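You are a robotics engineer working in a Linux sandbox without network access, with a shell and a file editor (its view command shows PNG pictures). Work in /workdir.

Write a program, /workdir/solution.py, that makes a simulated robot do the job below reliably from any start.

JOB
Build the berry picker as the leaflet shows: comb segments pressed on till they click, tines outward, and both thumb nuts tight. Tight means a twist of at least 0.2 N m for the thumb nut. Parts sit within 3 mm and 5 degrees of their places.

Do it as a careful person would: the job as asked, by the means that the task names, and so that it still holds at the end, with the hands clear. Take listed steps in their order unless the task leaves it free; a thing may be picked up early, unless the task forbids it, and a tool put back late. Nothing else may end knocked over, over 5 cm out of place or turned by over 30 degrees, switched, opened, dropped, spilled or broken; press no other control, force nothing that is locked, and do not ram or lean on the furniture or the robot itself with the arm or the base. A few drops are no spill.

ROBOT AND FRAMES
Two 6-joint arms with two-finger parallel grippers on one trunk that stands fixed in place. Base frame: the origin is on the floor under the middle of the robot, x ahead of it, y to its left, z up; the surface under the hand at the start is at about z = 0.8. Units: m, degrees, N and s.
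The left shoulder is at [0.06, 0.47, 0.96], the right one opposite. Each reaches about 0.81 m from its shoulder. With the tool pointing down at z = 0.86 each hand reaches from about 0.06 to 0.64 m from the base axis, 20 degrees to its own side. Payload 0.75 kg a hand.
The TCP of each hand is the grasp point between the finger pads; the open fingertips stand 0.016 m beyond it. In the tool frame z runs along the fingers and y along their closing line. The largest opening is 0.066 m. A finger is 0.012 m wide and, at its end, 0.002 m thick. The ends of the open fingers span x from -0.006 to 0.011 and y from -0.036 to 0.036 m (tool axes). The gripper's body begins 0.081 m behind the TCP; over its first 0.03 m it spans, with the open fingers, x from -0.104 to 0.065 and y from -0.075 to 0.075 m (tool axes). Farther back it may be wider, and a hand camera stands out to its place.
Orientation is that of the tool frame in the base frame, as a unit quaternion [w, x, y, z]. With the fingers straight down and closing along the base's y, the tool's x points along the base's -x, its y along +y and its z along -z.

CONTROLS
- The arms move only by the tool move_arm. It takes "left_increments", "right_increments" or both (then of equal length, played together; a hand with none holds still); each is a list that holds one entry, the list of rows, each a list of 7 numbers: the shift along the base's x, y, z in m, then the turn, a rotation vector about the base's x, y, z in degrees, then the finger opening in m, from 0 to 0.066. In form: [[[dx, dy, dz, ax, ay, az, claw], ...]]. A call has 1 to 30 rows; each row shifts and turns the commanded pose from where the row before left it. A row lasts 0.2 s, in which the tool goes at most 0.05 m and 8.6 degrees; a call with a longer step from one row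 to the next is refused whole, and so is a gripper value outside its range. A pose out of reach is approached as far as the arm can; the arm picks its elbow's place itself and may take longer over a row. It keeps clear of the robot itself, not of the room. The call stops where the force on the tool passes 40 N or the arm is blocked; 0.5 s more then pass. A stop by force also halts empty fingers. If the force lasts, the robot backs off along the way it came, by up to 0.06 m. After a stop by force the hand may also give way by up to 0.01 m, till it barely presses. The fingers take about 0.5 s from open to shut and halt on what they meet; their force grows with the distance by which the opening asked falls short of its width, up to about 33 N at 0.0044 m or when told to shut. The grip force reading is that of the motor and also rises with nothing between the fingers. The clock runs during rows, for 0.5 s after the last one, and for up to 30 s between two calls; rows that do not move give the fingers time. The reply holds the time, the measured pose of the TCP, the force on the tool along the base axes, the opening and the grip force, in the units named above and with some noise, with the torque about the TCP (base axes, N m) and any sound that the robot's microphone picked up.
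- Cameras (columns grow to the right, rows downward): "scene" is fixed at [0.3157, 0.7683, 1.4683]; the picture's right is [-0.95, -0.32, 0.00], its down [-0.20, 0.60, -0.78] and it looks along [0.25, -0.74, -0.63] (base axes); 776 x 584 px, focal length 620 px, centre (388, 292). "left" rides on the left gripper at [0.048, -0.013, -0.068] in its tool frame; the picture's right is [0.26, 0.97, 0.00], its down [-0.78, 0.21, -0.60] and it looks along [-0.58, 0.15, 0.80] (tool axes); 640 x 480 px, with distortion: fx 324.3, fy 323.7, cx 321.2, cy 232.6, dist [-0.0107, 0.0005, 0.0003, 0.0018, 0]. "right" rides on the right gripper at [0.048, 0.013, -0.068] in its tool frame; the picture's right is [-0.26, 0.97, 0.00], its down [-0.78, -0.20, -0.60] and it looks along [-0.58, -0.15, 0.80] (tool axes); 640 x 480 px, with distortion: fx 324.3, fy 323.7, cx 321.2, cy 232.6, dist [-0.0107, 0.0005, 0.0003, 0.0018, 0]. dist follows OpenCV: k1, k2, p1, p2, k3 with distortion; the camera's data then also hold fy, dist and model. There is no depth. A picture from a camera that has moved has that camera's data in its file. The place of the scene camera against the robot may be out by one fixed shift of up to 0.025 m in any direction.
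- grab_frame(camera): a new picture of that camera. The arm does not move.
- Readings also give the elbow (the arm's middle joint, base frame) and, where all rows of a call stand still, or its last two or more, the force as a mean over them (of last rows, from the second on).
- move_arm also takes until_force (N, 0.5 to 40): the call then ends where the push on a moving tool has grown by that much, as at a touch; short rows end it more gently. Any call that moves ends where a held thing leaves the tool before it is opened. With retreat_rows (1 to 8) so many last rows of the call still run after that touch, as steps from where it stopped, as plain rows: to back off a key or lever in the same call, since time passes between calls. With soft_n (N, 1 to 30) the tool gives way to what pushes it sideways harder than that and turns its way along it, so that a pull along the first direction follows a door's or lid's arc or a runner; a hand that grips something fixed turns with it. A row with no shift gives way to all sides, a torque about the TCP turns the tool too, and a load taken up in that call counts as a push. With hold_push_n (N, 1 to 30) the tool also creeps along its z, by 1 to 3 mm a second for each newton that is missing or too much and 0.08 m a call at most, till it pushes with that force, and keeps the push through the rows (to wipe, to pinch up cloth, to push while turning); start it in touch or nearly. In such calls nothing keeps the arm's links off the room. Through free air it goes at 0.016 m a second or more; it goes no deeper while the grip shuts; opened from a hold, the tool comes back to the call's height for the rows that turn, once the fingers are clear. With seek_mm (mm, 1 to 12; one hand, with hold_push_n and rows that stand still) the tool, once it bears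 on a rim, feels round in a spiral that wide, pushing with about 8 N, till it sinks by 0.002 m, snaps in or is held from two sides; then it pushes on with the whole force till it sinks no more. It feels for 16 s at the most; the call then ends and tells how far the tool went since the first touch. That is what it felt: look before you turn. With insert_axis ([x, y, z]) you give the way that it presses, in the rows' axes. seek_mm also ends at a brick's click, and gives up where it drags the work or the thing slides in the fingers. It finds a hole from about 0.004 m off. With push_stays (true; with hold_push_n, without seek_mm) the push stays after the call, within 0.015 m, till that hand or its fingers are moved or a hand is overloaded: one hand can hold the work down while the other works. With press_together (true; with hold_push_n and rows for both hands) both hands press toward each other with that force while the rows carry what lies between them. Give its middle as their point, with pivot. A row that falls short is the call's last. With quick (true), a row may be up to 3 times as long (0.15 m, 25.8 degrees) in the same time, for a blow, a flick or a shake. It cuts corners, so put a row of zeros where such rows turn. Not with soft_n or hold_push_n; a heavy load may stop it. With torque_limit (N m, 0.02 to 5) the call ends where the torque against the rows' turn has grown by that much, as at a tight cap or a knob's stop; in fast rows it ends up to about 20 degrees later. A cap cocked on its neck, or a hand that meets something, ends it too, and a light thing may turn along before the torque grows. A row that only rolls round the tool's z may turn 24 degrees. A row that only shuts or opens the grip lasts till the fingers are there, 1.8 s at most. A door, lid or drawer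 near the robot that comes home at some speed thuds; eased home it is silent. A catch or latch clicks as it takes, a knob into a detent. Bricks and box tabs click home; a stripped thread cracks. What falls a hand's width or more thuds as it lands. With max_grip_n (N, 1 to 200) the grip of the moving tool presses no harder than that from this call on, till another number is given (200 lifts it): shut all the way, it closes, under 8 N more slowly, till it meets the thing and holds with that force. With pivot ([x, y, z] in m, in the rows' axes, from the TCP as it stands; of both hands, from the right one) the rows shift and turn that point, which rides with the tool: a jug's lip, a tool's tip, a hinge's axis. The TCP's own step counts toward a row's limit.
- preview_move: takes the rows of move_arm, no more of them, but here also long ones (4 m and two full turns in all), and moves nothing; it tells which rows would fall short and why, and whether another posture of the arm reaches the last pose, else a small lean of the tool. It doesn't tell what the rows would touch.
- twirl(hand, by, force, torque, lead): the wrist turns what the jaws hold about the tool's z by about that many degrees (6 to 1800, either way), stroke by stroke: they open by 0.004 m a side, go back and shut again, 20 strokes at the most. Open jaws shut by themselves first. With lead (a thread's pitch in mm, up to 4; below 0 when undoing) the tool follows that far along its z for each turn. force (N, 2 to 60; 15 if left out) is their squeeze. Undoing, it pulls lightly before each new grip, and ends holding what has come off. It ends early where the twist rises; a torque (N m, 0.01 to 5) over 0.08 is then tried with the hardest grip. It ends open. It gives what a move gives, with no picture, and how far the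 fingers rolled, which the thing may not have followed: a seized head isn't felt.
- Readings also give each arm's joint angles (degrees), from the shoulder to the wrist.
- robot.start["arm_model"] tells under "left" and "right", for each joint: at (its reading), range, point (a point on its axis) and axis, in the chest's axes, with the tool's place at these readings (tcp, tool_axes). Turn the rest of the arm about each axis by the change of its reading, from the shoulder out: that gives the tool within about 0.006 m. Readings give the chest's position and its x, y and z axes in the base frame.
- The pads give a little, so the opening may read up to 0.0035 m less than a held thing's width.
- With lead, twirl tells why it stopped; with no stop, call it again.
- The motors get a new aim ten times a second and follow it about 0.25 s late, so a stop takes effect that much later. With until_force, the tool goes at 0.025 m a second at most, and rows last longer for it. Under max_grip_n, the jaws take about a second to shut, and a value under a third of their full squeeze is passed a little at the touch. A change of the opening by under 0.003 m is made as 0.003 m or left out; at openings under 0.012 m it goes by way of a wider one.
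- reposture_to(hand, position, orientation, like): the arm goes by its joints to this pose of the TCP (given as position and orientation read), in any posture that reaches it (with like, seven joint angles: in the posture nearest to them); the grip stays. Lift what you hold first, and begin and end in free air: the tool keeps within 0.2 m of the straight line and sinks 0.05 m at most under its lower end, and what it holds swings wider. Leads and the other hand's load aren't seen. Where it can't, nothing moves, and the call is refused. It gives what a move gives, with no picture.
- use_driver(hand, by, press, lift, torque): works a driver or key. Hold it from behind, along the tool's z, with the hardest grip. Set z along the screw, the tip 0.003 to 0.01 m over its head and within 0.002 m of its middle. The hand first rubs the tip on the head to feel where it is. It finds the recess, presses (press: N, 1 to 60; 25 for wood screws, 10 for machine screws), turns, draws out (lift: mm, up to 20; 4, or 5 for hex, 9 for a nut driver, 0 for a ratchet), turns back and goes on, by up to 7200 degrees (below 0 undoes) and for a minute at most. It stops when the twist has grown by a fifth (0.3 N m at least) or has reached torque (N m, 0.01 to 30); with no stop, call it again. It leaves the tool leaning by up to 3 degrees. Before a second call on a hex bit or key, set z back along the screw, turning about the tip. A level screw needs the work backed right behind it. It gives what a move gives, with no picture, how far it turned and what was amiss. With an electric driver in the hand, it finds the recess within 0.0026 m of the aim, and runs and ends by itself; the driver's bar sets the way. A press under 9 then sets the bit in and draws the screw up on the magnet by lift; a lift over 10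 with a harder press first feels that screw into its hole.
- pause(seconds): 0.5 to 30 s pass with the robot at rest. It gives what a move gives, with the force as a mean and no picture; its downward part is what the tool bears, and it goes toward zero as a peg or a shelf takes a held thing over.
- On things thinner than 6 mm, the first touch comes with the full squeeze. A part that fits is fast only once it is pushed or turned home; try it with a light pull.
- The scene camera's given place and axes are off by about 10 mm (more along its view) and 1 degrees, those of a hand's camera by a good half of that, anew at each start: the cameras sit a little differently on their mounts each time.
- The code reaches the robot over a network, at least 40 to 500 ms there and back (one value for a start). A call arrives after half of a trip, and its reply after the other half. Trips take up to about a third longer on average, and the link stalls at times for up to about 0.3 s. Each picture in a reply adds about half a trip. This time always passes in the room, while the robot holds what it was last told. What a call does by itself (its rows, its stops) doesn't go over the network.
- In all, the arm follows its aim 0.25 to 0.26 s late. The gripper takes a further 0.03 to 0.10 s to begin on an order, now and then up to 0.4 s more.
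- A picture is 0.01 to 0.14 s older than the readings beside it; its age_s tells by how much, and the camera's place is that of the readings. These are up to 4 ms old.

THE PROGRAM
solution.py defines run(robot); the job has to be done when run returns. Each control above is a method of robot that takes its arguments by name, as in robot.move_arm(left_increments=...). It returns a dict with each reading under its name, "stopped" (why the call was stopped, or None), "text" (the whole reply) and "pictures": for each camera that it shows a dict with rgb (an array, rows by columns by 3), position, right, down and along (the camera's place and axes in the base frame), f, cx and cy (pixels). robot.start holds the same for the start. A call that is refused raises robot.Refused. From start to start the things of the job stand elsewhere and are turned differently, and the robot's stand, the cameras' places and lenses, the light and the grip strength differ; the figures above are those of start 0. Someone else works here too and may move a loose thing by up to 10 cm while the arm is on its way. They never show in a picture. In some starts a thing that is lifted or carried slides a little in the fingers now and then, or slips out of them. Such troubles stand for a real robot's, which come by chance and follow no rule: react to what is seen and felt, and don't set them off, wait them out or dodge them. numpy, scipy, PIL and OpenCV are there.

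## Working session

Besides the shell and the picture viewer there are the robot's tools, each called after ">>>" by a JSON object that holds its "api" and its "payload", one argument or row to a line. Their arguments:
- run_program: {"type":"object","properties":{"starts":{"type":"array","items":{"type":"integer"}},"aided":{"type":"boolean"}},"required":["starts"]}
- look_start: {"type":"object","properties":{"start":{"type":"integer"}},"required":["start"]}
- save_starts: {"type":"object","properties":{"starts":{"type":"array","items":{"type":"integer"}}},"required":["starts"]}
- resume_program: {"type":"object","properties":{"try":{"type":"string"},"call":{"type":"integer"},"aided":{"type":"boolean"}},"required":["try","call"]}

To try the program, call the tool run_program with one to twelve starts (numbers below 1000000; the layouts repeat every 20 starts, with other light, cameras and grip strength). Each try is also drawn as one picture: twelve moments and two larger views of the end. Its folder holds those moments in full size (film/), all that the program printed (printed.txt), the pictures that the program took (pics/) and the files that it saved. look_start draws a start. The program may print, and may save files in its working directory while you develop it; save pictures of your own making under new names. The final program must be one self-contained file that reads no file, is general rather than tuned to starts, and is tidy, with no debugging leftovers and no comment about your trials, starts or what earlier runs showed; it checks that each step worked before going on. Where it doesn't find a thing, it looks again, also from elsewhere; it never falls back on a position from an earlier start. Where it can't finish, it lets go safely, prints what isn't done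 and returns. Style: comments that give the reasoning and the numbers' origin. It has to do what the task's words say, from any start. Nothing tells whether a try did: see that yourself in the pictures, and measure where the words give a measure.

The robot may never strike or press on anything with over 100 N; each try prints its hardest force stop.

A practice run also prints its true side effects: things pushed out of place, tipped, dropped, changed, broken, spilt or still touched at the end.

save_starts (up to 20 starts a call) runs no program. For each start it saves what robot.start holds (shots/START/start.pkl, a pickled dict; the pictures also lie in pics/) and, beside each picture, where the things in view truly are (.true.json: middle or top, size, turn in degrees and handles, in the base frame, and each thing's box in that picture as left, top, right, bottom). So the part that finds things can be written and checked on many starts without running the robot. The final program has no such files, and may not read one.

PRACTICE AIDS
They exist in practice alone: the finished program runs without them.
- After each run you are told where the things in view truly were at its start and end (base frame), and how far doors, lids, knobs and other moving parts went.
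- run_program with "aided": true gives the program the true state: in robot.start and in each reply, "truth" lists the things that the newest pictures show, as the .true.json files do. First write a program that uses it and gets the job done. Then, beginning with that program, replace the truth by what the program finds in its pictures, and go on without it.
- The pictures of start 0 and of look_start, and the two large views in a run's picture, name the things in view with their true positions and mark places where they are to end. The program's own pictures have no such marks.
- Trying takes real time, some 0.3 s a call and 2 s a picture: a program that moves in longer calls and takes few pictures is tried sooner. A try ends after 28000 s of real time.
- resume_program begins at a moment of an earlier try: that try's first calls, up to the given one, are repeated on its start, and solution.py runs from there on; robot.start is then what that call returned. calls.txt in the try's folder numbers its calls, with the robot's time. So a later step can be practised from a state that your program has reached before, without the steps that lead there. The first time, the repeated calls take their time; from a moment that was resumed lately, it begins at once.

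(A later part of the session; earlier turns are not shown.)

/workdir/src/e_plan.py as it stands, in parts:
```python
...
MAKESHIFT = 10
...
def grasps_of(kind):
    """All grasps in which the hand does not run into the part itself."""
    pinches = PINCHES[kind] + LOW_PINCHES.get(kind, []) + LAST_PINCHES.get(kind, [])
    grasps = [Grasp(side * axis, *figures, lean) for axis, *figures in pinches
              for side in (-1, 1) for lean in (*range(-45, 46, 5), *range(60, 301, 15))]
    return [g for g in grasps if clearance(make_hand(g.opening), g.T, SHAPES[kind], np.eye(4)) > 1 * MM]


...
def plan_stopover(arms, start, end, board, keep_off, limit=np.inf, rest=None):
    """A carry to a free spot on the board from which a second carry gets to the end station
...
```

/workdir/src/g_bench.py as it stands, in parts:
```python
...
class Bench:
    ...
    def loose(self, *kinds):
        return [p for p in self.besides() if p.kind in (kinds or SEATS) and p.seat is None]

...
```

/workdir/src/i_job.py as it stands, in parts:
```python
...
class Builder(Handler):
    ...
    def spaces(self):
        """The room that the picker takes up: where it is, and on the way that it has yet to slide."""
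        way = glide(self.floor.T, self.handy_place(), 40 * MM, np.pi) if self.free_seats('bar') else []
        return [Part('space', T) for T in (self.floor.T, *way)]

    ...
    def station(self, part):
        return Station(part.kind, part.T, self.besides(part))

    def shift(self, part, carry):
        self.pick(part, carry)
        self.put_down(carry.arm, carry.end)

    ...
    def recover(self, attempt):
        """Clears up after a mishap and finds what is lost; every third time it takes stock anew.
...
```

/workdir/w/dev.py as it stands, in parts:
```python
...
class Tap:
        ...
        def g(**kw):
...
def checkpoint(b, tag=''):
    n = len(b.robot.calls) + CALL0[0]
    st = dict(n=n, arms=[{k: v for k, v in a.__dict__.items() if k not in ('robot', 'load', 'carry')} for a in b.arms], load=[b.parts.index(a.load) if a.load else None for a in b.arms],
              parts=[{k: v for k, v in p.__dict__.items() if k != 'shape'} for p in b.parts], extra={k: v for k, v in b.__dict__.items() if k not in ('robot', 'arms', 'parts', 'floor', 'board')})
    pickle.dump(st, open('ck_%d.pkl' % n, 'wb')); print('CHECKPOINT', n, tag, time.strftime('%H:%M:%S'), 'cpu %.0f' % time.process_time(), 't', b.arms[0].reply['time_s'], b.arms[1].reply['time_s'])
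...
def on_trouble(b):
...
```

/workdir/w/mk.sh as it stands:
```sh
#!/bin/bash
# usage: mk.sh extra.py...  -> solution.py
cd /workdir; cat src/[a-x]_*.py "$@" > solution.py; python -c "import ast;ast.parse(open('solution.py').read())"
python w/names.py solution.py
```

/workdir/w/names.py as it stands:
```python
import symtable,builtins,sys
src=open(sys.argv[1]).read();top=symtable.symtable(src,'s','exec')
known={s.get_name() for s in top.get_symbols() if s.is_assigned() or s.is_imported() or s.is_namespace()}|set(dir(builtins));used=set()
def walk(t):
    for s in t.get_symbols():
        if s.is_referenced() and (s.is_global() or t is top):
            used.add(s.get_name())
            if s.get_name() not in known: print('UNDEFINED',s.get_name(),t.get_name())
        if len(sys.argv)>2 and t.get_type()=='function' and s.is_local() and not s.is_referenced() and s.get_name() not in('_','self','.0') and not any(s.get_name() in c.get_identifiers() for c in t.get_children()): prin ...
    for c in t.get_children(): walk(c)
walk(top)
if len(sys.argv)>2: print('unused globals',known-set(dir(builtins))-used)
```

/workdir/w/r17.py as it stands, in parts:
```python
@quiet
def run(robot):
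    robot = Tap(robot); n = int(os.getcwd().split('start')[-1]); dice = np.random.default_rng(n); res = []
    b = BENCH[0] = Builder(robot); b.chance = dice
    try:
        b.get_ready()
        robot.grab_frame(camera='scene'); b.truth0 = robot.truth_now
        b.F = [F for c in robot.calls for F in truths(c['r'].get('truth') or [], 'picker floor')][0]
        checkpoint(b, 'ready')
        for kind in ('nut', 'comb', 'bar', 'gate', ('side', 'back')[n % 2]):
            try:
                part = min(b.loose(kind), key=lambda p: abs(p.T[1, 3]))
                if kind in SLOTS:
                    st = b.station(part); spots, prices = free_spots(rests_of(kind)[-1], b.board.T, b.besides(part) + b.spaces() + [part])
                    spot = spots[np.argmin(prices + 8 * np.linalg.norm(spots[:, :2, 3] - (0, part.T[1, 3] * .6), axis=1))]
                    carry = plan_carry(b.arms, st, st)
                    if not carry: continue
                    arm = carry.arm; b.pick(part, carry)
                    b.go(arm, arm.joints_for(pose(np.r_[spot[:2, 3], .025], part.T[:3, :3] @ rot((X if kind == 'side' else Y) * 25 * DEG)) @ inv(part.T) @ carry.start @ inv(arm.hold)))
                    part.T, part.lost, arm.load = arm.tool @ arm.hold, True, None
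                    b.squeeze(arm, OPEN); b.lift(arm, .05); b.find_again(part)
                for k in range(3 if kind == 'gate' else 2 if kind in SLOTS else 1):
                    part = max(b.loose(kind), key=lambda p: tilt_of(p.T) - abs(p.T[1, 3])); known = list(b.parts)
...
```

```bash
cd /workdir && cp -r src src_ctx13 && python - <<'E'
a=open('w/r17.py').read().replace('@quiet\ndef run(robot):','def run_push(robot):')
b=open('w/r16.py').read().replace('@quiet\ndef run(robot):','def run_drop(robot):')
import re
b=re.sub(r"PLANS = .*","PLANS = ['side side gate!'] * 3",b)
b=b.replace("""            checkpoint(b, 'ready')
""","""            checkpoint(b, 'ready')
            part = b.loose('comb')[0]; st = b.station(part)
            st.barred = np.array([g.price < MAKESHIFT for g in grasps_of('comb')])
            carry = plan_stopover(b.arms, st, None, b.board.T, b.spaces() + [part])[1]
            try: b.shift(part, carry); print('RESULT tine ok')
            except Trouble as e: print('RESULT tine TROUBLE', e); on_trouble(b); b.recover(1)
""")
open('w/r18.py','w').write(a+b+'''

@quiet
def run(robot):
    (run_push if int(os.getcwd().split('start')[-1]) < 206 else run_drop)(robot)
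''')
E
w/mk.sh w/dev.py w/r18.py
```

```text
(no output)
```

>>> {"api": "run_program", "payload": {
  "starts": [200,201,202,203,204,205,208,210,212,215,217,219],
  "aided": true
}}

```text
start 200: the program ran to its end; ended at 1065 s after 323 calls; force stops 0; side effects: none; picture: runs/044_start200/film.png
truly, at the start (base frame, m): clamp bar middle [0.485, -0.265, 0.829], turned -90.0 degrees; picker side middle [0.555, 0.285, 0.852], turned -90.0 degrees; picker side middle [0.555, 0.225, 0.852], turned -90.0 degrees; picker back middle [0.605, -0.245, 0.852], turned -90.0 degrees; berry gate middle [0.555, -0.245, 0.847], turned -90.0 degrees; handle plate middle [0.376, -0.284, 0.84], turned -143.0 degrees; comb segment middle [0.497, 0.362, 0.824], turned 112.0 degrees; comb segment middle [0.368, 0.363, 0.824], turned 119.0 degrees; comb segment middle [0.375, -0.052, 0.824], turned -13.0 degrees; comb segment middle [0.403, 0.235, 0.824], turned 78.0 degrees; comb segment middle [0.464, 0.13, 0.824], turned -113.0 degrees; comb segment middle [0.347, 0.122, 0.824], turned 79.0 degrees; thumb nut middle [0.295, -0.163, 0.823], turned -102.0 degrees; thumb nut middle [0.521, -0.095, 0.823], turned -1.0 degrees; picker floor middle [0.475, 0.005, 0.862], turned -90.0 degrees; picker work board middle [0.495, 0.005, 0.807], turned -90.0 degrees
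truly, at the end (base frame, m): clamp bar middle [0.455, -0.261, 0.831], turned -82.0 degrees; picker side middle [0.555, 0.285, 0.852], turned -90.0 degrees; picker side middle [0.407, 0.185, 0.821], turned -154.0 degrees; picker back middle [0.604, -0.245, 0.852], turned -90.0 degrees; berry gate middle [0.46, -0.139, 0.818], turned -106.0 degrees; handle plate middle [0.377, -0.235, 0.84], turned -138.0 degrees; comb segment middle [0.497, 0.362, 0.824], turned 112.0 degrees; comb segment middle [0.368, 0.363, 0.824], turned 119.0 degrees; comb segment middle [0.334, -0.061, 0.824], turned -30.0 degrees; comb segment middle [0.403, 0.235, 0.824], turned 78.0 degrees; comb segment middle [0.463, 0.125, 0.824], turned -106.0 degrees; comb segment middle [0.347, 0.122, 0.824], turned 78.0 degrees; thumb nut middle [0.295, -0.163, 0.823], turned -102.0 degrees; thumb nut middle [0.546, -0.102, 0.823], turned -2.0 degrees; grow bag rim middle [0.479, 0.586, 0.993]; open grow bag middle [0.479, 0.586, 0.876], turned -90.0 degrees
.
.
.

start 201: the program ran to its end; ended at 639 s after 226 calls; force stops 2, the hardest at 40 N; side effects: none; picture: runs/044_start201/film.png
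truly, at the start (base frame, m): clamp bar middle [0.485, -0.365, 0.829], turned -90.0 degrees; picker side middle [0.555, 0.185, 0.852], turned -90.0 degrees; picker side middle [0.555, 0.125, 0.852], turned -90.0 degrees; picker back middle [0.605, -0.345, 0.852], turned -90.0 degrees; berry gate middle [0.555, -0.345, 0.847], turned -90.0 degrees; handle plate middle [0.385, -0.375, 0.84], turned -90.0 degrees; comb segment middle [0.394, 0.257, 0.824], turned -90.0 degrees; comb segment middle [0.394, 0.209, 0.824], turned -90.0 degrees; comb segment middle [0.344, -0.07, 0.824], turned -107.0 degrees; comb segment middle [0.488, 0.05, 0.824], turned 174.0 degrees; comb segment middle [0.397, 0.117, 0.824], turned 6.0 degrees; comb segment middle [0.394, 0.017, 0.824], turned -90.0 degrees; thumb nut middle [0.325, -0.188, 0.823], turned -140.0 degrees; thumb nut middle [0.356, -0.134, 0.823], turned 16.0 degrees; picker floor middle [0.475, -0.095, 0.862], turned -90.0 degrees; picker work board middle [0.495, -0.095, 0.807], turned -90.0 degrees
truly, at the end (base frame, m): clamp bar middle [0.459, -0.365, 0.825], turned -89.0 degrees; picker side middle [0.555, 0.185, 0.852], turned -90.0 degrees; picker side middle [0.555, 0.125, 0.852], turned -90.0 degrees; picker back middle [0.492, -0.226, 0.826], turned -84.0 degrees; berry gate middle [0.503, -0.24, 0.818], turned -88.0 degrees; handle plate middle [0.385, -0.375, 0.84], turned -90.0 degrees; comb segment middle [0.394, 0.257, 0.824], turned -90.0 degrees; comb segment middle [0.394, 0.209, 0.824], turned -90.0 degrees; comb segment middle [0.347, -0.055, 0.823], turned 165.0 degrees; comb segment middle [0.488, 0.05, 0.824], turned 174.0 degrees; comb segment middle [0.397, 0.117, 0.824], turned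 6.0 degrees; comb segment middle [0.394, 0.017, 0.824], turned -90.0 degrees; thumb nut middle [0.325, -0.188, 0.823], turned -140.0 degrees; thumb nut middle [0.383, -0.113, 0.823], turned 15.0 degrees; grow bag rim middle [0.479, 0.486, 0.993]; open grow bag middle [0.479, 0.486, 0.876], turned -90.0 degrees
.
.
.

start 202: the program ran to its end; ended at 717 s after 253 calls; force stops 0; side effects: none; picture: runs/044_start202/film.png
truly, at the start (base frame, m): clamp bar middle [0.435, -0.315, 0.829], turned -90.0 degrees; picker side middle [0.505, 0.235, 0.852], turned -90.0 degrees; picker side middle [0.505, 0.175, 0.852], turned -90.0 degrees; picker back middle [0.555, -0.295, 0.852], turned -90.0 degrees; berry gate middle [0.505, -0.295, 0.847], turned -90.0 degrees; handle plate middle [0.314, -0.358, 0.84], turned -156.0 degrees; comb segment middle [0.397, 0.311, 0.824], turned 80.0 degrees; comb segment middle [0.501, 0.104, 0.824], turned 58.0 degrees; comb segment middle [0.345, 0.211, 0.824], turned -90.0 degrees; comb segment middle [0.288, 0.166, 0.824], turned -84.0 degrees; comb segment middle [0.345, 0.115, 0.824], turned -90.0 degrees; comb segment middle [0.288, -0.161, 0.824], turned -89.0 degrees; thumb nut middle [0.282, -0.089, 0.823], turned -2.0 degrees; thumb nut middle [0.25, 0.032, 0.823], turned -71.0 degrees; picker floor middle [0.425, -0.045, 0.862], turned -90.0 degrees; picker work board middle [0.445, -0.045, 0.807], turned -90.0 degrees
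truly, at the end (base frame, m): clamp bar middle [0.41, -0.315, 0.825], turned -88.0 degrees; picker side middle [0.505, 0.235, 0.852], turned -90.0 degrees; picker side middle [0.327, 0.056, 0.821], turned -150.0 degrees; picker back middle [0.558, -0.297, 0.852], turned -94.0 degrees; berry gate middle [0.53, -0.155, 0.818], turned -112.0 degrees; handle plate middle [0.314, -0.358, 0.84], turned -156.0 degrees; comb segment middle [0.397, 0.311, 0.824], turned 80.0 degrees; comb segment middle [0.501, 0.104, 0.824], turned 58.0 degrees; comb segment middle [0.345, 0.211, 0.824], turned -90.0 degrees; comb segment middle [0.288, 0.166, 0.824], turned -84.0 degrees; comb segment middle [0.345, 0.115, 0.824], turned -90.0 degrees; comb segment middle [0.288, -0.195, 0.824], turned -90.0 degrees; thumb nut middle [0.31, -0.085, 0.823], turned 3.0 degrees; thumb nut middle [0.25, 0.032, 0.823], turned -71.0 degrees; grow bag rim middle [0.429, 0.536, 0.993]; open grow bag middle [0.429, 0.536, 0.876], turned -90.0 degrees
.
.
.

start 203: the program ran to its end; ended at 856 s after 274 calls; force stops 0; side effects: none; picture: runs/044_start203/film.png
truly, at the start (base frame, m): clamp bar middle [0.435, -0.315, 0.829], turned -90.0 degrees; picker side middle [0.505, 0.235, 0.852], turned -90.0 degrees; picker side middle [0.505, 0.175, 0.852], turned -90.0 degrees; picker back middle [0.555, -0.295, 0.852], turned -90.0 degrees; berry gate middle [0.505, -0.295, 0.847], turned -90.0 degrees; handle plate middle [0.319, -0.319, 0.84], turned -54.0 degrees; comb segment middle [0.285, 0.296, 0.824], turned -101.0 degrees; comb segment middle [0.331, -0.007, 0.824], turned 9.0 degrees; comb segment middle [0.345, 0.211, 0.824], turned -90.0 degrees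; comb segment middle [0.4, 0.305, 0.824], turned -73.0 degrees; comb segment middle [0.472, 0.082, 0.824], turned 77.0 degrees; comb segment middle [0.286, -0.175, 0.824], turned 82.0 degrees; thumb nut middle [0.452, -0.166, 0.823], turned -62.0 degrees; thumb nut middle [0.278, 0.022, 0.823], turned 128.0 degrees; picker floor middle [0.425, -0.045, 0.862], turned -90.0 degrees; picker work board middle [0.445, -0.045, 0.807], turned -90.0 degrees
truly, at the end (base frame, m): clamp bar middle [0.435, -0.358, 0.829], turned -92.0 degrees; picker side middle [0.505, 0.235, 0.852], turned -90.0 degrees; picker side middle [0.505, 0.175, 0.852], turned -90.0 degrees; picker back middle [0.446, -0.173, 0.837], turned -91.0 degrees; berry gate middle [0.577, -0.168, 0.818], turned -121.0 degrees; handle plate middle [0.319, -0.319, 0.84], turned -54.0 degrees; comb segment middle [0.285, 0.296, 0.824], turned -101.0 degrees; comb segment middle [0.317, -0.032, 0.824], turned 1.0 degrees; comb segment middle [0.345, 0.211, 0.824], turned -90.0 degrees; comb segment middle [0.4, 0.305, 0.824], turned -73.0 degrees; comb segment middle [0.472, 0.082, 0.824], turned 77.0 degrees; comb segment middle [0.286, -0.175, 0.824], turned 82.0 degrees; thumb nut middle [0.278, -0.009, 0.823], turned 136.0 degrees; grow bag rim middle [0.429, 0.536, 0.993]; open grow bag middle [0.429, 0.536, 0.876], turned -90.0 degrees; back wall block middle [0.528, -0.295, 0.824], turned -90.0 degrees
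.
.
.

start 204: the program ran to its end; ended at 784 s after 273 calls; force stops 0; side effects: none; picture: runs/044_start204/film.png
truly, at the start (base frame, m): clamp bar middle [0.426, -0.256, 0.829], turned 78.0 degrees; picker side middle [0.505, 0.235, 0.852], turned -90.0 degrees; picker side middle [0.505, 0.175, 0.852], turned -90.0 degrees; picker back middle [0.555, -0.295, 0.852], turned -90.0 degrees; berry gate middle [0.505, -0.295, 0.847], turned -90.0 degrees; handle plate middle [0.335, -0.325, 0.84], turned -90.0 degrees; comb segment middle [0.386, 0.304, 0.824], turned -79.0 degrees; comb segment middle [0.345, 0.259, 0.824], turned -90.0 degrees; comb segment middle [0.495, 0.066, 0.824], turned 98.0 degrees; comb segment middle [0.254, 0.27, 0.824], turned -173.0 degrees; comb segment middle [0.345, 0.115, 0.824], turned -90.0 degrees; comb segment middle [0.38, 0.069, 0.824], turned 78.0 degrees; thumb nut middle [0.317, 0.022, 0.823], turned -180.0 degrees; thumb nut middle [0.247, -0.21, 0.823], turned 138.0 degrees; picker floor middle [0.425, -0.045, 0.862], turned -90.0 degrees; picker work board middle [0.445, -0.045, 0.807], turned -90.0 degrees
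truly, at the end (base frame, m): clamp bar middle [0.443, -0.271, 0.829], turned 79.0 degrees; picker side middle [0.509, 0.251, 0.852], turned -94.0 degrees; picker side middle [0.429, 0.143, 0.821], turned -158.0 degrees; picker back middle [0.554, -0.295, 0.852], turned -90.0 degrees; berry gate middle [0.296, -0.176, 0.818], turned -99.0 degrees; handle plate middle [0.335, -0.325, 0.84], turned -90.0 degrees; comb segment middle [0.386, 0.304, 0.824], turned -79.0 degrees; comb segment middle [0.345, 0.259, 0.824], turned -90.0 degrees; comb segment middle [0.522, 0.069, 0.824], turned 101.0 degrees; comb segment middle [0.254, 0.27, 0.824], turned -173.0 degrees; comb segment middle [0.327, 0.143, 0.824], turned -66.0 degrees; comb segment middle [0.378, 0.064, 0.824], turned 71.0 degrees; thumb nut middle [0.338, -0.008, 0.823], turned 177.0 degrees; thumb nut middle [0.247, -0.21, 0.823], turned 138.0 degrees; grow bag rim middle [0.429, 0.536, 0.993]; open grow bag middle [0.429, 0.536, 0.876], turned -90.0 degrees
.
.
.

start 205: the program ran to its end; ended at 674 s after 215 calls; force stops 0; side effects: none; picture: runs/044_start205/film.png
truly, at the start (base frame, m): clamp bar middle [0.526, -0.411, 0.829], turned 117.0 degrees; picker side middle [0.605, 0.185, 0.852], turned -90.0 degrees; picker side middle [0.605, 0.125, 0.852], turned -90.0 degrees; picker back middle [0.655, -0.345, 0.852], turned -90.0 degrees; berry gate middle [0.605, -0.345, 0.847], turned -90.0 degrees; handle plate middle [0.395, -0.295, 0.84], turned 94.0 degrees; comb segment middle [0.462, 0.308, 0.809], turned -87.0 degrees; comb segment middle [0.414, 0.109, 0.824], turned -90.0 degrees; comb segment middle [0.361, 0.253, 0.824], turned -29.0 degrees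; comb segment middle [0.37, -0.086, 0.824], turned -25.0 degrees; comb segment middle [0.506, 0.209, 0.824], turned -165.0 degrees; comb segment middle [0.445, 0.017, 0.824], turned -90.0 degrees; thumb nut middle [0.51, -0.252, 0.823], turned 137.0 degrees; thumb nut middle [0.524, 0.049, 0.823], turned 77.0 degrees; picker floor middle [0.525, -0.095, 0.862], turned -90.0 degrees; picker work board middle [0.545, -0.095, 0.807], turned -90.0 degrees
truly, at the end (base frame, m): clamp bar middle [0.505, -0.422, 0.825], turned 117.0 degrees; picker side middle [0.605, 0.185, 0.852], turned -90.0 degrees; picker side middle [0.605, 0.125, 0.852], turned -90.0 degrees; picker back middle [0.655, -0.345, 0.852], turned -90.0 degrees; berry gate middle [0.564, -0.236, 0.818], turned -103.0 degrees; handle plate middle [0.395, -0.295, 0.84], turned 94.0 degrees; comb segment middle [0.462, 0.308, 0.809], turned -87.0 degrees; comb segment middle [0.413, 0.109, 0.824], turned -90.0 degrees; comb segment middle [0.361, 0.253, 0.824], turned -29.0 degrees; comb segment middle [0.393, -0.085, 0.824], turned -27.0 degrees; comb segment middle [0.506, 0.209, 0.824], turned -165.0 degrees; comb segment middle [0.444, 0.017, 0.824], turned -90.0 degrees; thumb nut middle [0.47, -0.276, 0.823], turned 101.0 degrees; thumb nut middle [0.529, 0.07, 0.823], turned 61.0 degrees; grow bag rim middle [0.529, 0.486, 0.993]; open grow bag middle [0.529, 0.486, 0.876], turned -90.0 degrees
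.
.
.

start 208: the program ran to its end; ended at 563 s after 259 calls; force stops 0; side effects: none; picture: runs/044_start208/film.png
truly, at the start (base frame, m): clamp bar middle [0.425, -0.362, 0.829], turned 78.0 degrees; picker side middle [0.505, 0.235, 0.852], turned -90.0 degrees; picker side middle [0.505, 0.175, 0.852], turned -90.0 degrees; picker back middle [0.555, -0.295, 0.852], turned -90.0 degrees; berry gate middle [0.505, -0.295, 0.847], turned -90.0 degrees; handle plate middle [0.321, -0.363, 0.84], turned -85.0 degrees; comb segment middle [0.345, 0.307, 0.824], turned -90.0 degrees; comb segment middle [0.345, 0.259, 0.824], turned -90.0 degrees; comb segment middle [0.292, 0.044, 0.824], turned 84.0 degrees; comb segment middle [0.302, 0.155, 0.824], turned 130.0 degrees; comb segment middle [0.459, 0.112, 0.824], turned 89.0 degrees; comb segment middle [0.44, 0.07, 0.824], turned -88.0 degrees; thumb nut middle [0.346, -0.217, 0.823], turned -59.0 degrees; thumb nut middle [0.259, -0.199, 0.823], turned 73.0 degrees; back wall block middle [0.53, -0.295, 0.824], turned -90.0 degrees; picker floor middle [0.425, -0.045, 0.862], turned -90.0 degrees
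truly, at the end (base frame, m): clamp bar middle [0.425, -0.362, 0.829], turned 78.0 degrees; picker side middle [0.428, 0.015, 0.856], turned -84.0 degrees; picker side middle [0.441, -0.108, 0.856], turned -84.0 degrees; picker back middle [0.554, -0.296, 0.852], turned -91.0 degrees; berry gate middle [0.402, -0.052, 0.86], turned -84.0 degrees; handle plate middle [0.321, -0.363, 0.84], turned -85.0 degrees; comb segment middle [0.345, 0.307, 0.824], turned -90.0 degrees; comb segment middle [0.345, 0.259, 0.824], turned -90.0 degrees; comb segment middle [0.292, 0.044, 0.824], turned 84.0 degrees; comb segment middle [0.302, 0.155, 0.824], turned 130.0 degrees; comb segment middle [0.459, 0.112, 0.824], turned 89.0 degrees; comb segment middle [0.44, 0.07, 0.824], turned -88.0 degrees; thumb nut middle [0.346, -0.217, 0.823], turned -59.0 degrees; thumb nut middle [0.259, -0.199, 0.823], turned 73.0 degrees; grow bag rim middle [0.429, 0.536, 0.993]; open grow bag middle [0.429, 0.536, 0.876], turned -90.0 degrees
TRUTH floor [10. -2.  6.] [('side', -0.5, 62.4, 10.0, 0, 0), ('side', -0.4, -61.3, 10.0, 0, 0), ('gate', -30.3, -0.8, 19.0, 0, 2)]
CHECKPOINT 256 gate 06:38:11 cpu 120 t 267.3 555.0
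ALL DONE

start 210: the program ran to its end; ended at 534 s after 274 calls; force stops 0; side effects: none; picture: runs/044_start210/film.png
truly, at the start (base frame, m): clamp bar middle [0.485, -0.265, 0.829], turned -90.0 degrees; picker side middle [0.555, 0.285, 0.852], turned -90.0 degrees; picker side middle [0.555, 0.225, 0.852], turned -90.0 degrees; picker back middle [0.605, -0.245, 0.852], turned -90.0 degrees; berry gate middle [0.555, -0.245, 0.847], turned -90.0 degrees; handle plate middle [0.363, -0.366, 0.84], turned 165.0 degrees; comb segment middle [0.392, 0.26, 0.824], turned -70.0 degrees; comb segment middle [0.395, 0.309, 0.824], turned -90.0 degrees; comb segment middle [0.331, 0.065, 0.824], turned -72.0 degrees; comb segment middle [0.395, 0.213, 0.824], turned -90.0 degrees; comb segment middle [0.499, -0.095, 0.824], turned -77.0 degrees; comb segment middle [0.48, 0.148, 0.824], turned -4.0 degrees; thumb nut middle [0.312, -0.195, 0.823], turned 60.0 degrees; thumb nut middle [0.375, -0.02, 0.823], turned 140.0 degrees; picker floor middle [0.475, 0.005, 0.862], turned -90.0 degrees; picker work board middle [0.495, 0.005, 0.807], turned -90.0 degrees
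truly, at the end (base frame, m): clamp bar middle [0.485, -0.265, 0.829], turned -90.0 degrees; picker side middle [0.453, -0.065, 0.856], turned -91.0 degrees; picker side middle [0.454, 0.058, 0.856], turned -92.0 degrees; picker back middle [0.604, -0.245, 0.852], turned -90.0 degrees; berry gate middle [0.424, -0.002, 0.86], turned -90.0 degrees; handle plate middle [0.363, -0.366, 0.84], turned 165.0 degrees; comb segment middle [0.392, 0.26, 0.824], turned -70.0 degrees; comb segment middle [0.395, 0.309, 0.824], turned -90.0 degrees; comb segment middle [0.517, 0.137, 0.824], turned 109.0 degrees; comb segment middle [0.395, 0.213, 0.824], turned -90.0 degrees; comb segment middle [0.499, -0.094, 0.824], turned -77.0 degrees; comb segment middle [0.382, 0.155, 0.824], turned -90.0 degrees; thumb nut middle [0.312, -0.195, 0.823], turned 60.0 degrees; thumb nut middle [0.405, -0.116, 0.823], turned 133.0 degrees; grow bag rim middle [0.479, 0.586, 0.993]; open grow bag middle [0.479, 0.586, 0.876], turned -90.0 degrees
TRUTH floor [-21.  -9.  -1.] [('side', 0.1, -61.0, 10.0, 0, 0), ('side', -1.1, 62.0, 10.0, -1, 0), ('gate', -30.0, 1.5, 19.0, 1, 1)]
CHECKPOINT 271 gate 06:36:07 cpu 94 t 436.9 526.4
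ALL DONE

start 212: the program ran to its end; ended at 454 s after 234 calls; force stops 0; side effects: none; picture: runs/044_start212/film.png
truly, at the start (base frame, m): clamp bar middle [0.477, -0.217, 0.829], turned -77.0 degrees; picker side middle [0.555, 0.235, 0.852], turned -90.0 degrees; picker side middle [0.555, 0.175, 0.852], turned -90.0 degrees; picker back middle [0.605, -0.295, 0.852], turned -90.0 degrees; berry gate middle [0.555, -0.295, 0.847], turned -90.0 degrees; handle plate middle [0.419, -0.421, 0.84], turned -50.0 degrees; comb segment middle [0.542, 0.323, 0.824], turned 115.0 degrees; comb segment middle [0.395, 0.259, 0.824], turned -90.0 degrees; comb segment middle [0.395, 0.211, 0.824], turned -90.0 degrees; comb segment middle [0.343, 0.154, 0.824], turned -60.0 degrees; comb segment middle [0.454, 0.124, 0.824], turned -99.0 degrees; comb segment middle [0.395, 0.067, 0.824], turned -90.0 degrees; thumb nut middle [0.329, -0.139, 0.823], turned -128.0 degrees; thumb nut middle [0.361, -0.013, 0.823], turned 78.0 degrees; picker floor middle [0.475, -0.045, 0.862], turned -90.0 degrees; picker work board middle [0.495, -0.045, 0.807], turned -90.0 degrees
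truly, at the end (base frame, m): clamp bar middle [0.477, -0.217, 0.829], turned -77.0 degrees; picker side middle [0.451, 0.02, 0.856], turned -93.0 degrees; picker side middle [0.448, -0.104, 0.856], turned -91.0 degrees; picker back middle [0.604, -0.295, 0.852], turned -91.0 degrees; berry gate middle [0.42, -0.041, 0.86], turned -91.0 degrees; handle plate middle [0.419, -0.421, 0.84], turned -50.0 degrees; comb segment middle [0.542, 0.323, 0.824], turned 115.0 degrees; comb segment middle [0.395, 0.259, 0.824], turned -90.0 degrees; comb segment middle [0.395, 0.211, 0.824], turned -90.0 degrees; comb segment middle [0.523, 0.074, 0.824], turned 90.0 degrees; comb segment middle [0.454, 0.124, 0.824], turned -99.0 degrees; comb segment middle [0.395, 0.067, 0.824], turned -90.0 degrees; thumb nut middle [0.329, -0.139, 0.823], turned -128.0 degrees; thumb nut middle [0.406, -0.166, 0.823], turned 71.0 degrees; grow bag rim middle [0.479, 0.536, 0.993]; open grow bag middle [0.479, 0.536, 0.876], turned -90.0 degrees
TRUTH floor [-26.   3.  -1.] [('side', 0.9, 62.0, 10.0, -2, 0), ('side', 0.1, -62.0, 10.0, 0, 0), ('gate', -29.0, 0.5, 19.0, 0, 0)]
CHECKPOINT 231 gate 06:35:11 cpu 72 t 284.3 446.1
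ALL DONE

start 215: the program ran to its end; ended at 1257 s after 503 calls; force stops 0; side effects: none; picture: runs/044_start215/film.png
truly, at the start (base frame, m): clamp bar middle [0.515, -0.061, 0.829], turned 10.0 degrees; picker side middle [0.555, 0.335, 0.852], turned -90.0 degrees; picker side middle [0.555, 0.275, 0.852], turned -90.0 degrees; picker back middle [0.605, -0.195, 0.852], turned -90.0 degrees; berry gate middle [0.555, -0.195, 0.847], turned -90.0 degrees; handle plate middle [0.385, -0.225, 0.84], turned -90.0 degrees; comb segment middle [0.412, 0.358, 0.824], turned 81.0 degrees; comb segment middle [0.298, 0.081, 0.824], turned -4.0 degrees; comb segment middle [0.549, 0.398, 0.824], turned 84.0 degrees; comb segment middle [0.394, 0.263, 0.824], turned -90.0 degrees; comb segment middle [0.326, 0.194, 0.824], turned -52.0 degrees; comb segment middle [0.522, 0.194, 0.824], turned 135.0 degrees; thumb nut middle [0.392, -0.119, 0.823], turned 35.0 degrees; thumb nut middle [0.378, -0.043, 0.823], turned 155.0 degrees; picker floor middle [0.475, 0.055, 0.862], turned -90.0 degrees; picker work board middle [0.495, 0.055, 0.807], turned -90.0 degrees
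truly, at the end (base frame, m): clamp bar middle [0.539, -0.078, 0.829], turned 30.0 degrees; picker side middle [0.431, 0.074, 0.856], turned -89.0 degrees; picker side middle [0.433, -0.048, 0.856], turned -91.0 degrees; picker back middle [0.605, -0.195, 0.852], turned -90.0 degrees; berry gate middle [0.426, -0.078, 0.867], turned -63.0 degrees; handle plate middle [0.385, -0.225, 0.84], turned -90.0 degrees; comb segment middle [0.412, 0.358, 0.824], turned 81.0 degrees; comb segment middle [0.45, 0.198, 0.824], turned 130.0 degrees; comb segment middle [0.549, 0.398, 0.824], turned 84.0 degrees; comb segment middle [0.395, 0.263, 0.824], turned -90.0 degrees; comb segment middle [0.326, 0.194, 0.824], turned -52.0 degrees; comb segment middle [0.522, 0.194, 0.824], turned 135.0 degrees; thumb nut middle [0.392, -0.119, 0.823], turned 35.0 degrees; thumb nut middle [0.479, -0.168, 0.823], turned -32.0 degrees; grow bag rim middle [0.479, 0.636, 0.993]
33.0, 52.0, -63.0, 102), ('lid', -90.0, -280.0, 25.0, -90.0, 0), ('comb', -63.0, 303.0, 9.0, 81.0, 0), ('comb', -25.0, 143.0, 9.0, 130.0, 0), ('comb', 74.0, 343.0, 9.0, 84.0, 0), ('comb', -80.0, 208.0, 9.0, -90.0, 0), ('comb', -149.0, 139.0, 9.0, -52.0, 0), ('comb', 47.0, 139.0, 9.0, 135.0, 0), ('nut', -83.0, -174.0, 8.0, 35.0, 0), ('nut', 4.0, -223.0, 8.0, -32.0, 0), ('back wall block', 105.0, -250.0, 9.0, -90.0, 0)]
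CHECKPOINT 501 trouble 06:57:43 cpu 670 t 1212.3 1231.6
END too many troubles

start 217: the program ran to its end; ended at 113 s after 41 calls; force stops 0; side effects: none; picture: runs/044_start217/film.png
truly, at the start (base frame, m): clamp bar middle [0.485, -0.217, 0.829], turned -74.0 degrees; picker side middle [0.555, 0.285, 0.852], turned -90.0 degrees; picker side middle [0.555, 0.225, 0.852], turned -90.0 degrees; picker back middle [0.605, -0.245, 0.852], turned -90.0 degrees; berry gate middle [0.555, -0.245, 0.847], turned -90.0 degrees; handle plate middle [0.364, -0.332, 0.84], turned -174.0 degrees; comb segment middle [0.367, 0.373, 0.824], turned 67.0 degrees; comb segment middle [0.394, 0.309, 0.824], turned -90.0 degrees; comb segment middle [0.386, 0.244, 0.824], turned 137.0 degrees; comb segment middle [0.545, 0.377, 0.824], turned 80.0 degrees; comb segment middle [0.394, 0.165, 0.824], turned -90.0 degrees; comb segment middle [0.387, 0.124, 0.824], turned -76.0 degrees; thumb nut middle [0.378, -0.116, 0.823], turned -163.0 degrees; thumb nut middle [0.424, -0.205, 0.823], turned -111.0 degrees; picker floor middle [0.475, 0.005, 0.862], turned -90.0 degrees; picker work board middle [0.495, 0.005, 0.807], turned -90.0 degrees
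truly, at the end (base frame, m): clamp bar middle [0.485, -0.217, 0.829], turned -74.0 degrees; picker side middle [0.555, 0.285, 0.852], turned -90.0 degrees; picker side middle [0.555, 0.225, 0.852], turned -90.0 degrees; picker back middle [0.605, -0.245, 0.852], turned -90.0 degrees; berry gate middle [0.555, -0.245, 0.847], turned -90.0 degrees; handle plate middle [0.364, -0.332, 0.84], turned -174.0 degrees; comb segment middle [0.367, 0.373, 0.824], turned 67.0 degrees; comb segment middle [0.394, 0.309, 0.824], turned -90.0 degrees; comb segment middle [0.386, 0.244, 0.824], turned 137.0 degrees; comb segment middle [0.545, 0.377, 0.824], turned 80.0 degrees; comb segment middle [0.394, 0.165, 0.824], turned -90.0 degrees; comb segment middle [0.387, 0.124, 0.824], turned -76.0 degrees; thumb nut middle [0.378, -0.116, 0.823], turned -163.0 degrees; thumb nut middle [0.424, -0.205, 0.823], turned -111.0 degrees; back wall block middle [0.58, -0.245, 0.824], turned -90.0 degrees; potting scoop middle [0.685, -0.47, 0.821], turned -28.0 degrees
    say('carry', part.kind, carry.arm.name, round(carry.cost, 1), 'lean', carry.grasp.lean, carry.start[:3, 3], carry.end[:3, 3])
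                            ^^^^^^^^^
AttributeError: 'NoneType' object has no attribute 'arm'

start 219: the program ran to its end; ended at 2364 s after 901 calls; force stops 0; side effects: none; picture: runs/044_start219/film.png
truly, at the start (base frame, m): clamp bar middle [0.401, -0.152, 0.829], turned 5.0 degrees; picker side middle [0.505, 0.235, 0.852], turned -90.0 degrees; picker side middle [0.505, 0.175, 0.852], turned -90.0 degrees; picker back middle [0.555, -0.295, 0.852], turned -90.0 degrees; berry gate middle [0.505, -0.295, 0.847], turned -90.0 degrees; handle plate middle [0.359, -0.363, 0.84], turned 3.0 degrees; comb segment middle [0.345, 0.307, 0.824], turned -90.0 degrees; comb segment middle [0.345, 0.259, 0.824], turned -90.0 degrees; comb segment middle [0.253, 0.099, 0.824], turned -17.0 degrees; comb segment middle [0.286, -0.068, 0.824], turned -173.0 degrees; comb segment middle [0.342, 0.155, 0.824], turned -43.0 degrees; comb segment middle [0.281, 0.007, 0.824], turned 90.0 degrees; thumb nut middle [0.473, 0.064, 0.823], turned -9.0 degrees; thumb nut middle [0.456, -0.21, 0.823], turned 171.0 degrees; side wall block middle [0.515, 0.205, 0.824], turned 0.0 degrees; picker floor middle [0.425, -0.045, 0.862], turned -90.0 degrees
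truly, at the end (base frame, m): clamp bar middle [0.401, -0.152, 0.829], turned 5.0 degrees; picker side middle [0.426, -0.106, 0.856], turned -90.0 degrees; picker side middle [0.425, 0.016, 0.856], turned -90.0 degrees; picker back middle [0.595, -0.245, 0.852], turned -90.0 degrees; berry gate middle [0.564, -0.233, 0.842], turned -90.0 degrees; handle plate middle [0.359, -0.363, 0.84], turned 3.0 degrees; comb segment middle [0.345, 0.307, 0.824], turned -90.0 degrees; comb segment middle [0.345, 0.259, 0.824], turned -90.0 degrees; comb segment middle [0.253, 0.099, 0.824], turned -17.0 degrees; comb segment middle [0.325, -0.233, 0.824], turned -50.0 degrees; comb segment middle [0.342, 0.155, 0.824], turned -42.0 degrees; comb segment middle [0.392, 0.086, 0.824], turned 110.0 degrees; thumb nut middle [0.473, 0.064, 0.823], turned -9.0 degrees; thumb nut middle [0.456, -0.21, 0.823], turned 171.0 degrees; grow bag rim middle [0.429, 0.536, 0.993]; open grow bag middle [0.429, 0.536, 0.876], turned -90.0 degrees
, 30.0, -90.0, 73), ('lid', -66.0, -318.0, 25.0, 3.0, 0), ('comb', -80.0, 352.0, 9.0, -90.0, 0), ('comb', -80.0, 304.0, 9.0, -90.0, 0), ('comb', -172.0, 144.0, 9.0, -17.0, 0), ('comb', -100.0, -188.0, 9.0, -50.0, 0), ('comb', -83.0, 200.0, 9.0, -42.0, 0), ('comb', -33.0, 131.0, 9.0, 110.0, 0), ('nut', 48.0, 109.0, 8.0, -9.0, 0), ('nut', 31.0, -165.0, 8.0, 171.0, 0), ('back wall block', 142.0, -199.0, 11.0, -90.0, 4)]
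CHECKPOINT 898 trouble 07:22:32 cpu 1262 t 2199.5 2355.8
END too many troubles
```

```bash
cd /workdir; for s in 200 201 202 203 204 205; do echo "== $s"; grep -E "DRAW OUT|RESULT|PUSHED|STOPPED|REFUSED|END|Trace" runs/044_start$s/log.txt | cut -c1-220; done
```

```text
== 200
DRAW OUT nut right [ 28.91 -82.4    2.5 ] [ 34.63 -34.63   0.  ]
   PUSHED TO [ 43.49 -96.09  -0.04] [-14.6, -1.0, 8.6]
RESULT nut 0 (array([15., -7., -0.]), 0, 0)
DRAW OUT comb right [-72.75  -1.82   2.5 ] [-30.07 -30.07   0.  ]
   PUSHED TO [-97.66 -33.95  -0.32] [11.4, 11.4, 0.2]
RESULT comb 0 (array([-40.,  -8.,   0.]), -15, 0)
DRAW OUT bar right [  35.1  -284.68    2.5 ] [-39.4   22.75   0.  ]
   PUSHED TO [   1.19 -269.83   -0.43] [11.5, 2.7, -0.9]
RESULT bar 0 (array([-25.,   0.,   1.]), 177, 86)
DRAW OUT gate right [  59.72 -180.2     2.5 ] [-33.02  33.02   0.  ]
   PUSHED TO [  32.09 -154.76   -0.41] [12.6, 5.6, 2.4]
RESULT gate 86 (array([-27.,  12.,  -0.]), -1, 86)
DRAW OUT gate right [ -37.05 -154.98    2.5 ] [48.73  0.    0.  ]
   PUSHED TO [   0.35 -149.26   -0.66] [-15.6, -7.9, 7.5]
RESULT gate 86 (array([33.,  2.,  0.]), -3, 86)
DRAW OUT gate right [  68.23 -153.27    2.5 ] [-59.44   0.     0.  ]
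   PUSHED TO [  13.34 -158.07    0.55] [13.0, 7.4, 1.4]
RESULT gate 86 (array([-47.,   9.,   0.]), -16, 86)
DRAW OUT side left [117.36 153.     2.5 ] [-63.79   0.     0.  ]
   PUSHED TO [ 58.1  159.37   0.  ] [14.3, -6.9, -0.4]
RESULT side 72 (array([-50.,  12.,  -9.]), -8, 90)
DRAW OUT side left [ 53.79 128.79   2.5 ] [-51.88  29.95   0.  ]
   PUSHED TO [  4.21 162.4    0.01] [14.0, -7.9, 0.1]
RESULT side 90 (array([-50.,  18.,  -0.]), 3, 90)
== 201
DRAW OUT nut right [-136.68  -56.84    2.5 ] [30.81 30.81  0.  ]
   PUSHED TO [-109.39  -28.8    -0.99] [-11.9, -10.3, 6.3]
RESULT nut 0 (array([27., 21.,  0.]), 0, 0)
DRAW OUT comb right [-94.25  12.73  20.27] [ 0.   57.93  0.  ]
   PUSHED TO [-95.04  67.37  11.42] [-8.9, -13.8, 0.6]
RESULT comb 0 (array([ 4., 16., -2.]), 1, 89)
DRAW OUT bar right [  31.69 -292.46    2.5 ] [-33.06  33.06   0.  ]
   PUSHED TO [   1.77 -266.97   -0.8 ] [10.7, 0.8, 0.0]
RESULT bar 0 (array([-23.,   0.,  -5.]), 180, 89)
DRAW OUT gate right [ 19.94 -92.57   2.5 ] [ -0.  -88.5   0. ]
   PUSHED TO [  16.03 -177.76   -0.04] [9.5, 6.5, -0.7]
RESULT gate 115 (array([  6., -71., -11.]), 8, 88)
DRAW OUT gate right [  26.09 -296.24    2.5 ] [ 0.   49.14  0.  ]
   PUSHED TO [  28.98 -262.81   -0.53] [-8.4, -8.2, 7.8]
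RESULT gate 88 (array([-1., 27.,  1.]), -1, 88)
DRAW OUT gate right [  24.99 -268.95    2.5 ] [ 0.   83.99  0.  ]
   PUSHED TO [  29.61 -201.96   -0.51] [-9.4, -10.9, 7.7]
RESULT gate 88 (array([ 2., 61., -0.]), -1, 89)
STOPPED time_s: 627.2 | stops so far: 1, the hardest at 40 N | stopped in row 9 (right hand): the force on the tool passed its limit at 40 N (the readings are from after the stop); the commanded pose is now the measured 
RESULT back TROUBLE the right arm was stopped on its way
STOPPED time_s: 631.2 | stops so far: 2, the hardest at 40 N | stopped in row 4 (right hand): the force on the tool passed its limit at 40 N (the readings are from after the stop); the commanded pose is now the measured 
== 202
DRAW OUT nut right [-168.37  -43.94    2.5 ] [43.76  0.    0.  ]
   PUSHED TO [-138.95  -41.57   -0.71] [-11.0, -7.4, 7.1]
RESULT nut 0 (array([28.,  4.,  0.]), 4, 0)
DRAW OUT comb right [-98.07 -92.44   2.5 ] [ -0.   -43.63   0.  ]
   PUSHED TO [-101.05 -132.27   -0.79] [6.1, 10.1, -0.6]
RESULT comb 0 (array([ -0., -35.,  -0.]), -1, 0)
DRAW OUT bar right [  32.12 -247.84    2.5 ] [-36.44 -36.44   0.  ]
   PUSHED TO [  -3.95 -280.41   -0.61] [9.0, 6.4, -0.9]
RESULT bar 0 (array([-24.,   0.,  -5.]), -178, 87)
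DRAW OUT gate right [  10.43 -198.71    2.5 ] [33.52 33.52  0.  ]
   PUSHED TO [  40.13 -174.83   -0.76] [-16.1, -14.8, 13.6]
RESULT gate 83 (array([17., 12., -1.]), 16, 84)
DRAW OUT gate right [  34.44 -180.11    2.5 ] [61.99 61.99  0.  ]
   PUSHED TO [  93.22 -124.55   -0.45] [-16.7, -13.7, 6.9]
RESULT gate 84 (array([58., 19., -8.]), -31, 86)
DRAW OUT gate right [ 148.58 -168.96    2.5 ] [-25.19  43.64   0.  ]
   PUSHED TO [ 129.44 -134.24   -0.1 ] [-3.1, -5.5, 3.4]
RESULT gate 86 (array([-21.,  18.,  -0.]), -4, 86)
DRAW OUT side left [ 62.33 102.75   2.5 ] [-70.27   0.     0.  ]
   PUSHED TO [  1.64 109.31   0.02] [12.5, -8.2, 0.0]
RESULT side 81 (array([-53.,  -2.,  -0.]), 2, 80)
DRAW OUT side left [ 8.92 82.52  2.5 ] [-44.5   11.93   0.  ]
   PUSHED TO [-25.42 100.9    0.2 ] [12.5, -8.2, -0.7]
RESULT side 80 (array([-26.,   5.,  -5.]), 1, 90)
== 203
DRAW OUT nut left [-140.42   90.81    2.5 ] [-10.96 -40.89   0.  ]
   PUSHED TO [-145.5    57.84   -1.33] [-3.8, 15.0, 4.4]
RESULT nut 0 (array([  1., -30.,  -0.]), 0, 0)
DRAW OUT comb left [-86.5   99.65   2.5 ] [-21.15 -36.63   0.  ]
   PUSHED TO [-99.22  72.58  -0.82] [-5.1, 14.3, 5.4]
RESULT comb 0 (array([-14., -25.,   0.]), -8, 0)
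DRAW OUT bar right [   9.68 -183.9     2.5 ] [ -0.   -50.72   0.  ]
   PUSHED TO [   7.18 -229.23   -0.31] [7.2, 9.3, -0.5]
RESULT bar 0 (array([  1., -43.,  -0.]), -1, 0)
DRAW OUT gate right [ 25.81 -97.47   2.5 ] [62.73 16.81  0.  ]
   PUSHED TO [ 81.11 -75.91  -0.18] [-15.6, -10.6, 2.0]
RESULT gate 121 (array([ 39.,  -1., -11.]), -18, 86)
DRAW OUT gate right [  65.95 -104.92    2.5 ] [46.42  0.    0.  ]
   PUSHED TO [ 106.25 -102.21    0.86] [-17.3, -10.3, 3.6]
RESULT gate 86 (array([29., -7., -0.]), -4, 86)
DRAW OUT gate right [101.32 -94.59   2.5 ] [ 36.85 -21.27   0.  ]
   PUSHED TO [ 121.31 -100.74   -0.  ] [-14.6, -4.3, 5.1]
RESULT gate 86 (array([ 19., -10.,   0.]), -3, 86)
DRAW OUT back right [ -11.9  -207.76    2.5 ] [21.16 36.65  0.  ]
   PUSHED TO [   9.54 -182.47   -0.48] [-11.9, -12.6, 11.5]
RESULT back 90 (array([21., 16.,  0.]), 7, 96)
DRAW OUT back right [ 100.42 -145.92    2.5 ] [-40.92  10.96   0.  ]
   PUSHED TO [  64.25 -142.55   -0.05] [13.8, 6.0, -0.2]
RESULT back 96 (array([-23.,   3.,   4.]), -17, 90)
== 204
DRAW OUT nut left [-125.62   84.87    2.5 ] [ 31.25 -31.25   0.  ]
   PUSHED TO [-100.39   55.06   -0.69] [-11.2, 13.4, 6.1]
RESULT nut 0 (array([ 21., -30.,  -0.]), 0, 0)
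DRAW OUT comb left [10.09 93.77  2.5 ] [40.18 23.2   0.  ]
   PUSHED TO [ 39.18 109.91  -0.03] [-13.7, 6.8, 6.4]
RESULT comb 0 (array([29.,  9.,  0.]), 0, 0)
DRAW OUT bar right [  -9.12 -173.24    2.5 ] [ 11.38 -42.47   0.  ]
   PUSHED TO [   4.44 -202.03   23.17] [3.4, 9.2, 0.5]
RESULT bar 0 (array([ 17., -15.,  -0.]), 0, 0)
DRAW OUT gate right [  -3.95 -143.1     2.5 ] [-93.52   0.     0.  ]
   PUSHED TO [ -91.64 -145.74   -0.25] [9.7, 6.3, -1.3]
RESULT gate 86 (array([-85.,   1.,  -0.]), -2, 86)
DRAW OUT gate right [-161.14 -142.26    2.5 ] [71.82  0.    0.  ]
   PUSHED TO [-101.8  -136.63   -0.42] [-13.7, -6.0, 7.8]
RESULT gate 86 (array([55., -1.,  0.]), -5, 86)
DRAW OUT gate right [ -33.37 -152.83    2.5 ] [-69.17  18.53   0.  ]
   PUSHED TO [ -94.92 -137.84   -0.14] [8.6, 5.1, 0.5]
RESULT gate 86 (array([-59.,  12.,  -0.]), -2, 86)
DRAW OUT side left [117.15 181.84   2.5 ] [-49.19 -28.4    0.  ]
   PUSHED TO [ 76.84 165.68  -0.1 ] [14.0, -7.7, 0.7]
RESULT side 90 (array([-38., -12.,  -0.]), 1, 90)
DRAW OUT side left [ 16.34 102.84   2.5 ] [ 0.   59.54  0.  ]
   PUSHED TO [ 11.41 151.05   4.83] [8.5, -12.7, 0.6]
RESULT side 90 (array([ 78., 150.,  31.]), -7, 0)
== 205
DRAW OUT nut left [  5.82 119.93   2.5 ] [-11.65  43.47   0.  ]
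   PUSHED TO [-14.13 154.04  -0.69] [9.4, -14.2, -0.4]
RESULT nut 0 (array([ 5., 21., -0.]), -3, 0)
DRAW OUT comb right [-162.71   37.36    2.5 ] [44.63 11.96  0.  ]
   PUSHED TO [-132.12   54.26   -1.18] [-15.0, -12.5, 7.2]
RESULT comb 0 (array([22.,  0.,  0.]), -2, 0)
DRAW OUT bar right [  31.46 -324.05    2.5 ] [-43.08  11.54   0.  ]
   PUSHED TO [  -9.04 -314.77   -0.86] [13.6, -0.2, -0.7]
RESULT bar 0 (array([-21., -11.,  -5.]), -180, 90)
DRAW OUT gate right [  53.06 -170.26    2.5 ] [-51.1  -13.69   0.  ]
   PUSHED TO [   4.24 -183.97   -0.77] [14.6, 4.7, 0.0]
RESULT gate 86 (array([-47.,  -1.,   1.]), -13, 88)
DRAW OUT gate right [ -54.18 -140.51    2.5 ] [ 45.97 -79.62   0.  ]
   PUSHED TO [ -18.3  -200.89   -1.  ] [-10.4, 0.2, 4.8]
RESULT gate 88 (array([ 43., -26.,  -2.]), -5, 86)
DRAW OUT gate right [ -20.2  -261.03    2.5 ] [43.99 76.19  0.  ]
   PUSHED TO [  25.14 -195.18   -0.76] [-15.1, -7.6, 6.5]
RESULT gate 86 (array([26., 66.,  0.]), 6, 86)
```

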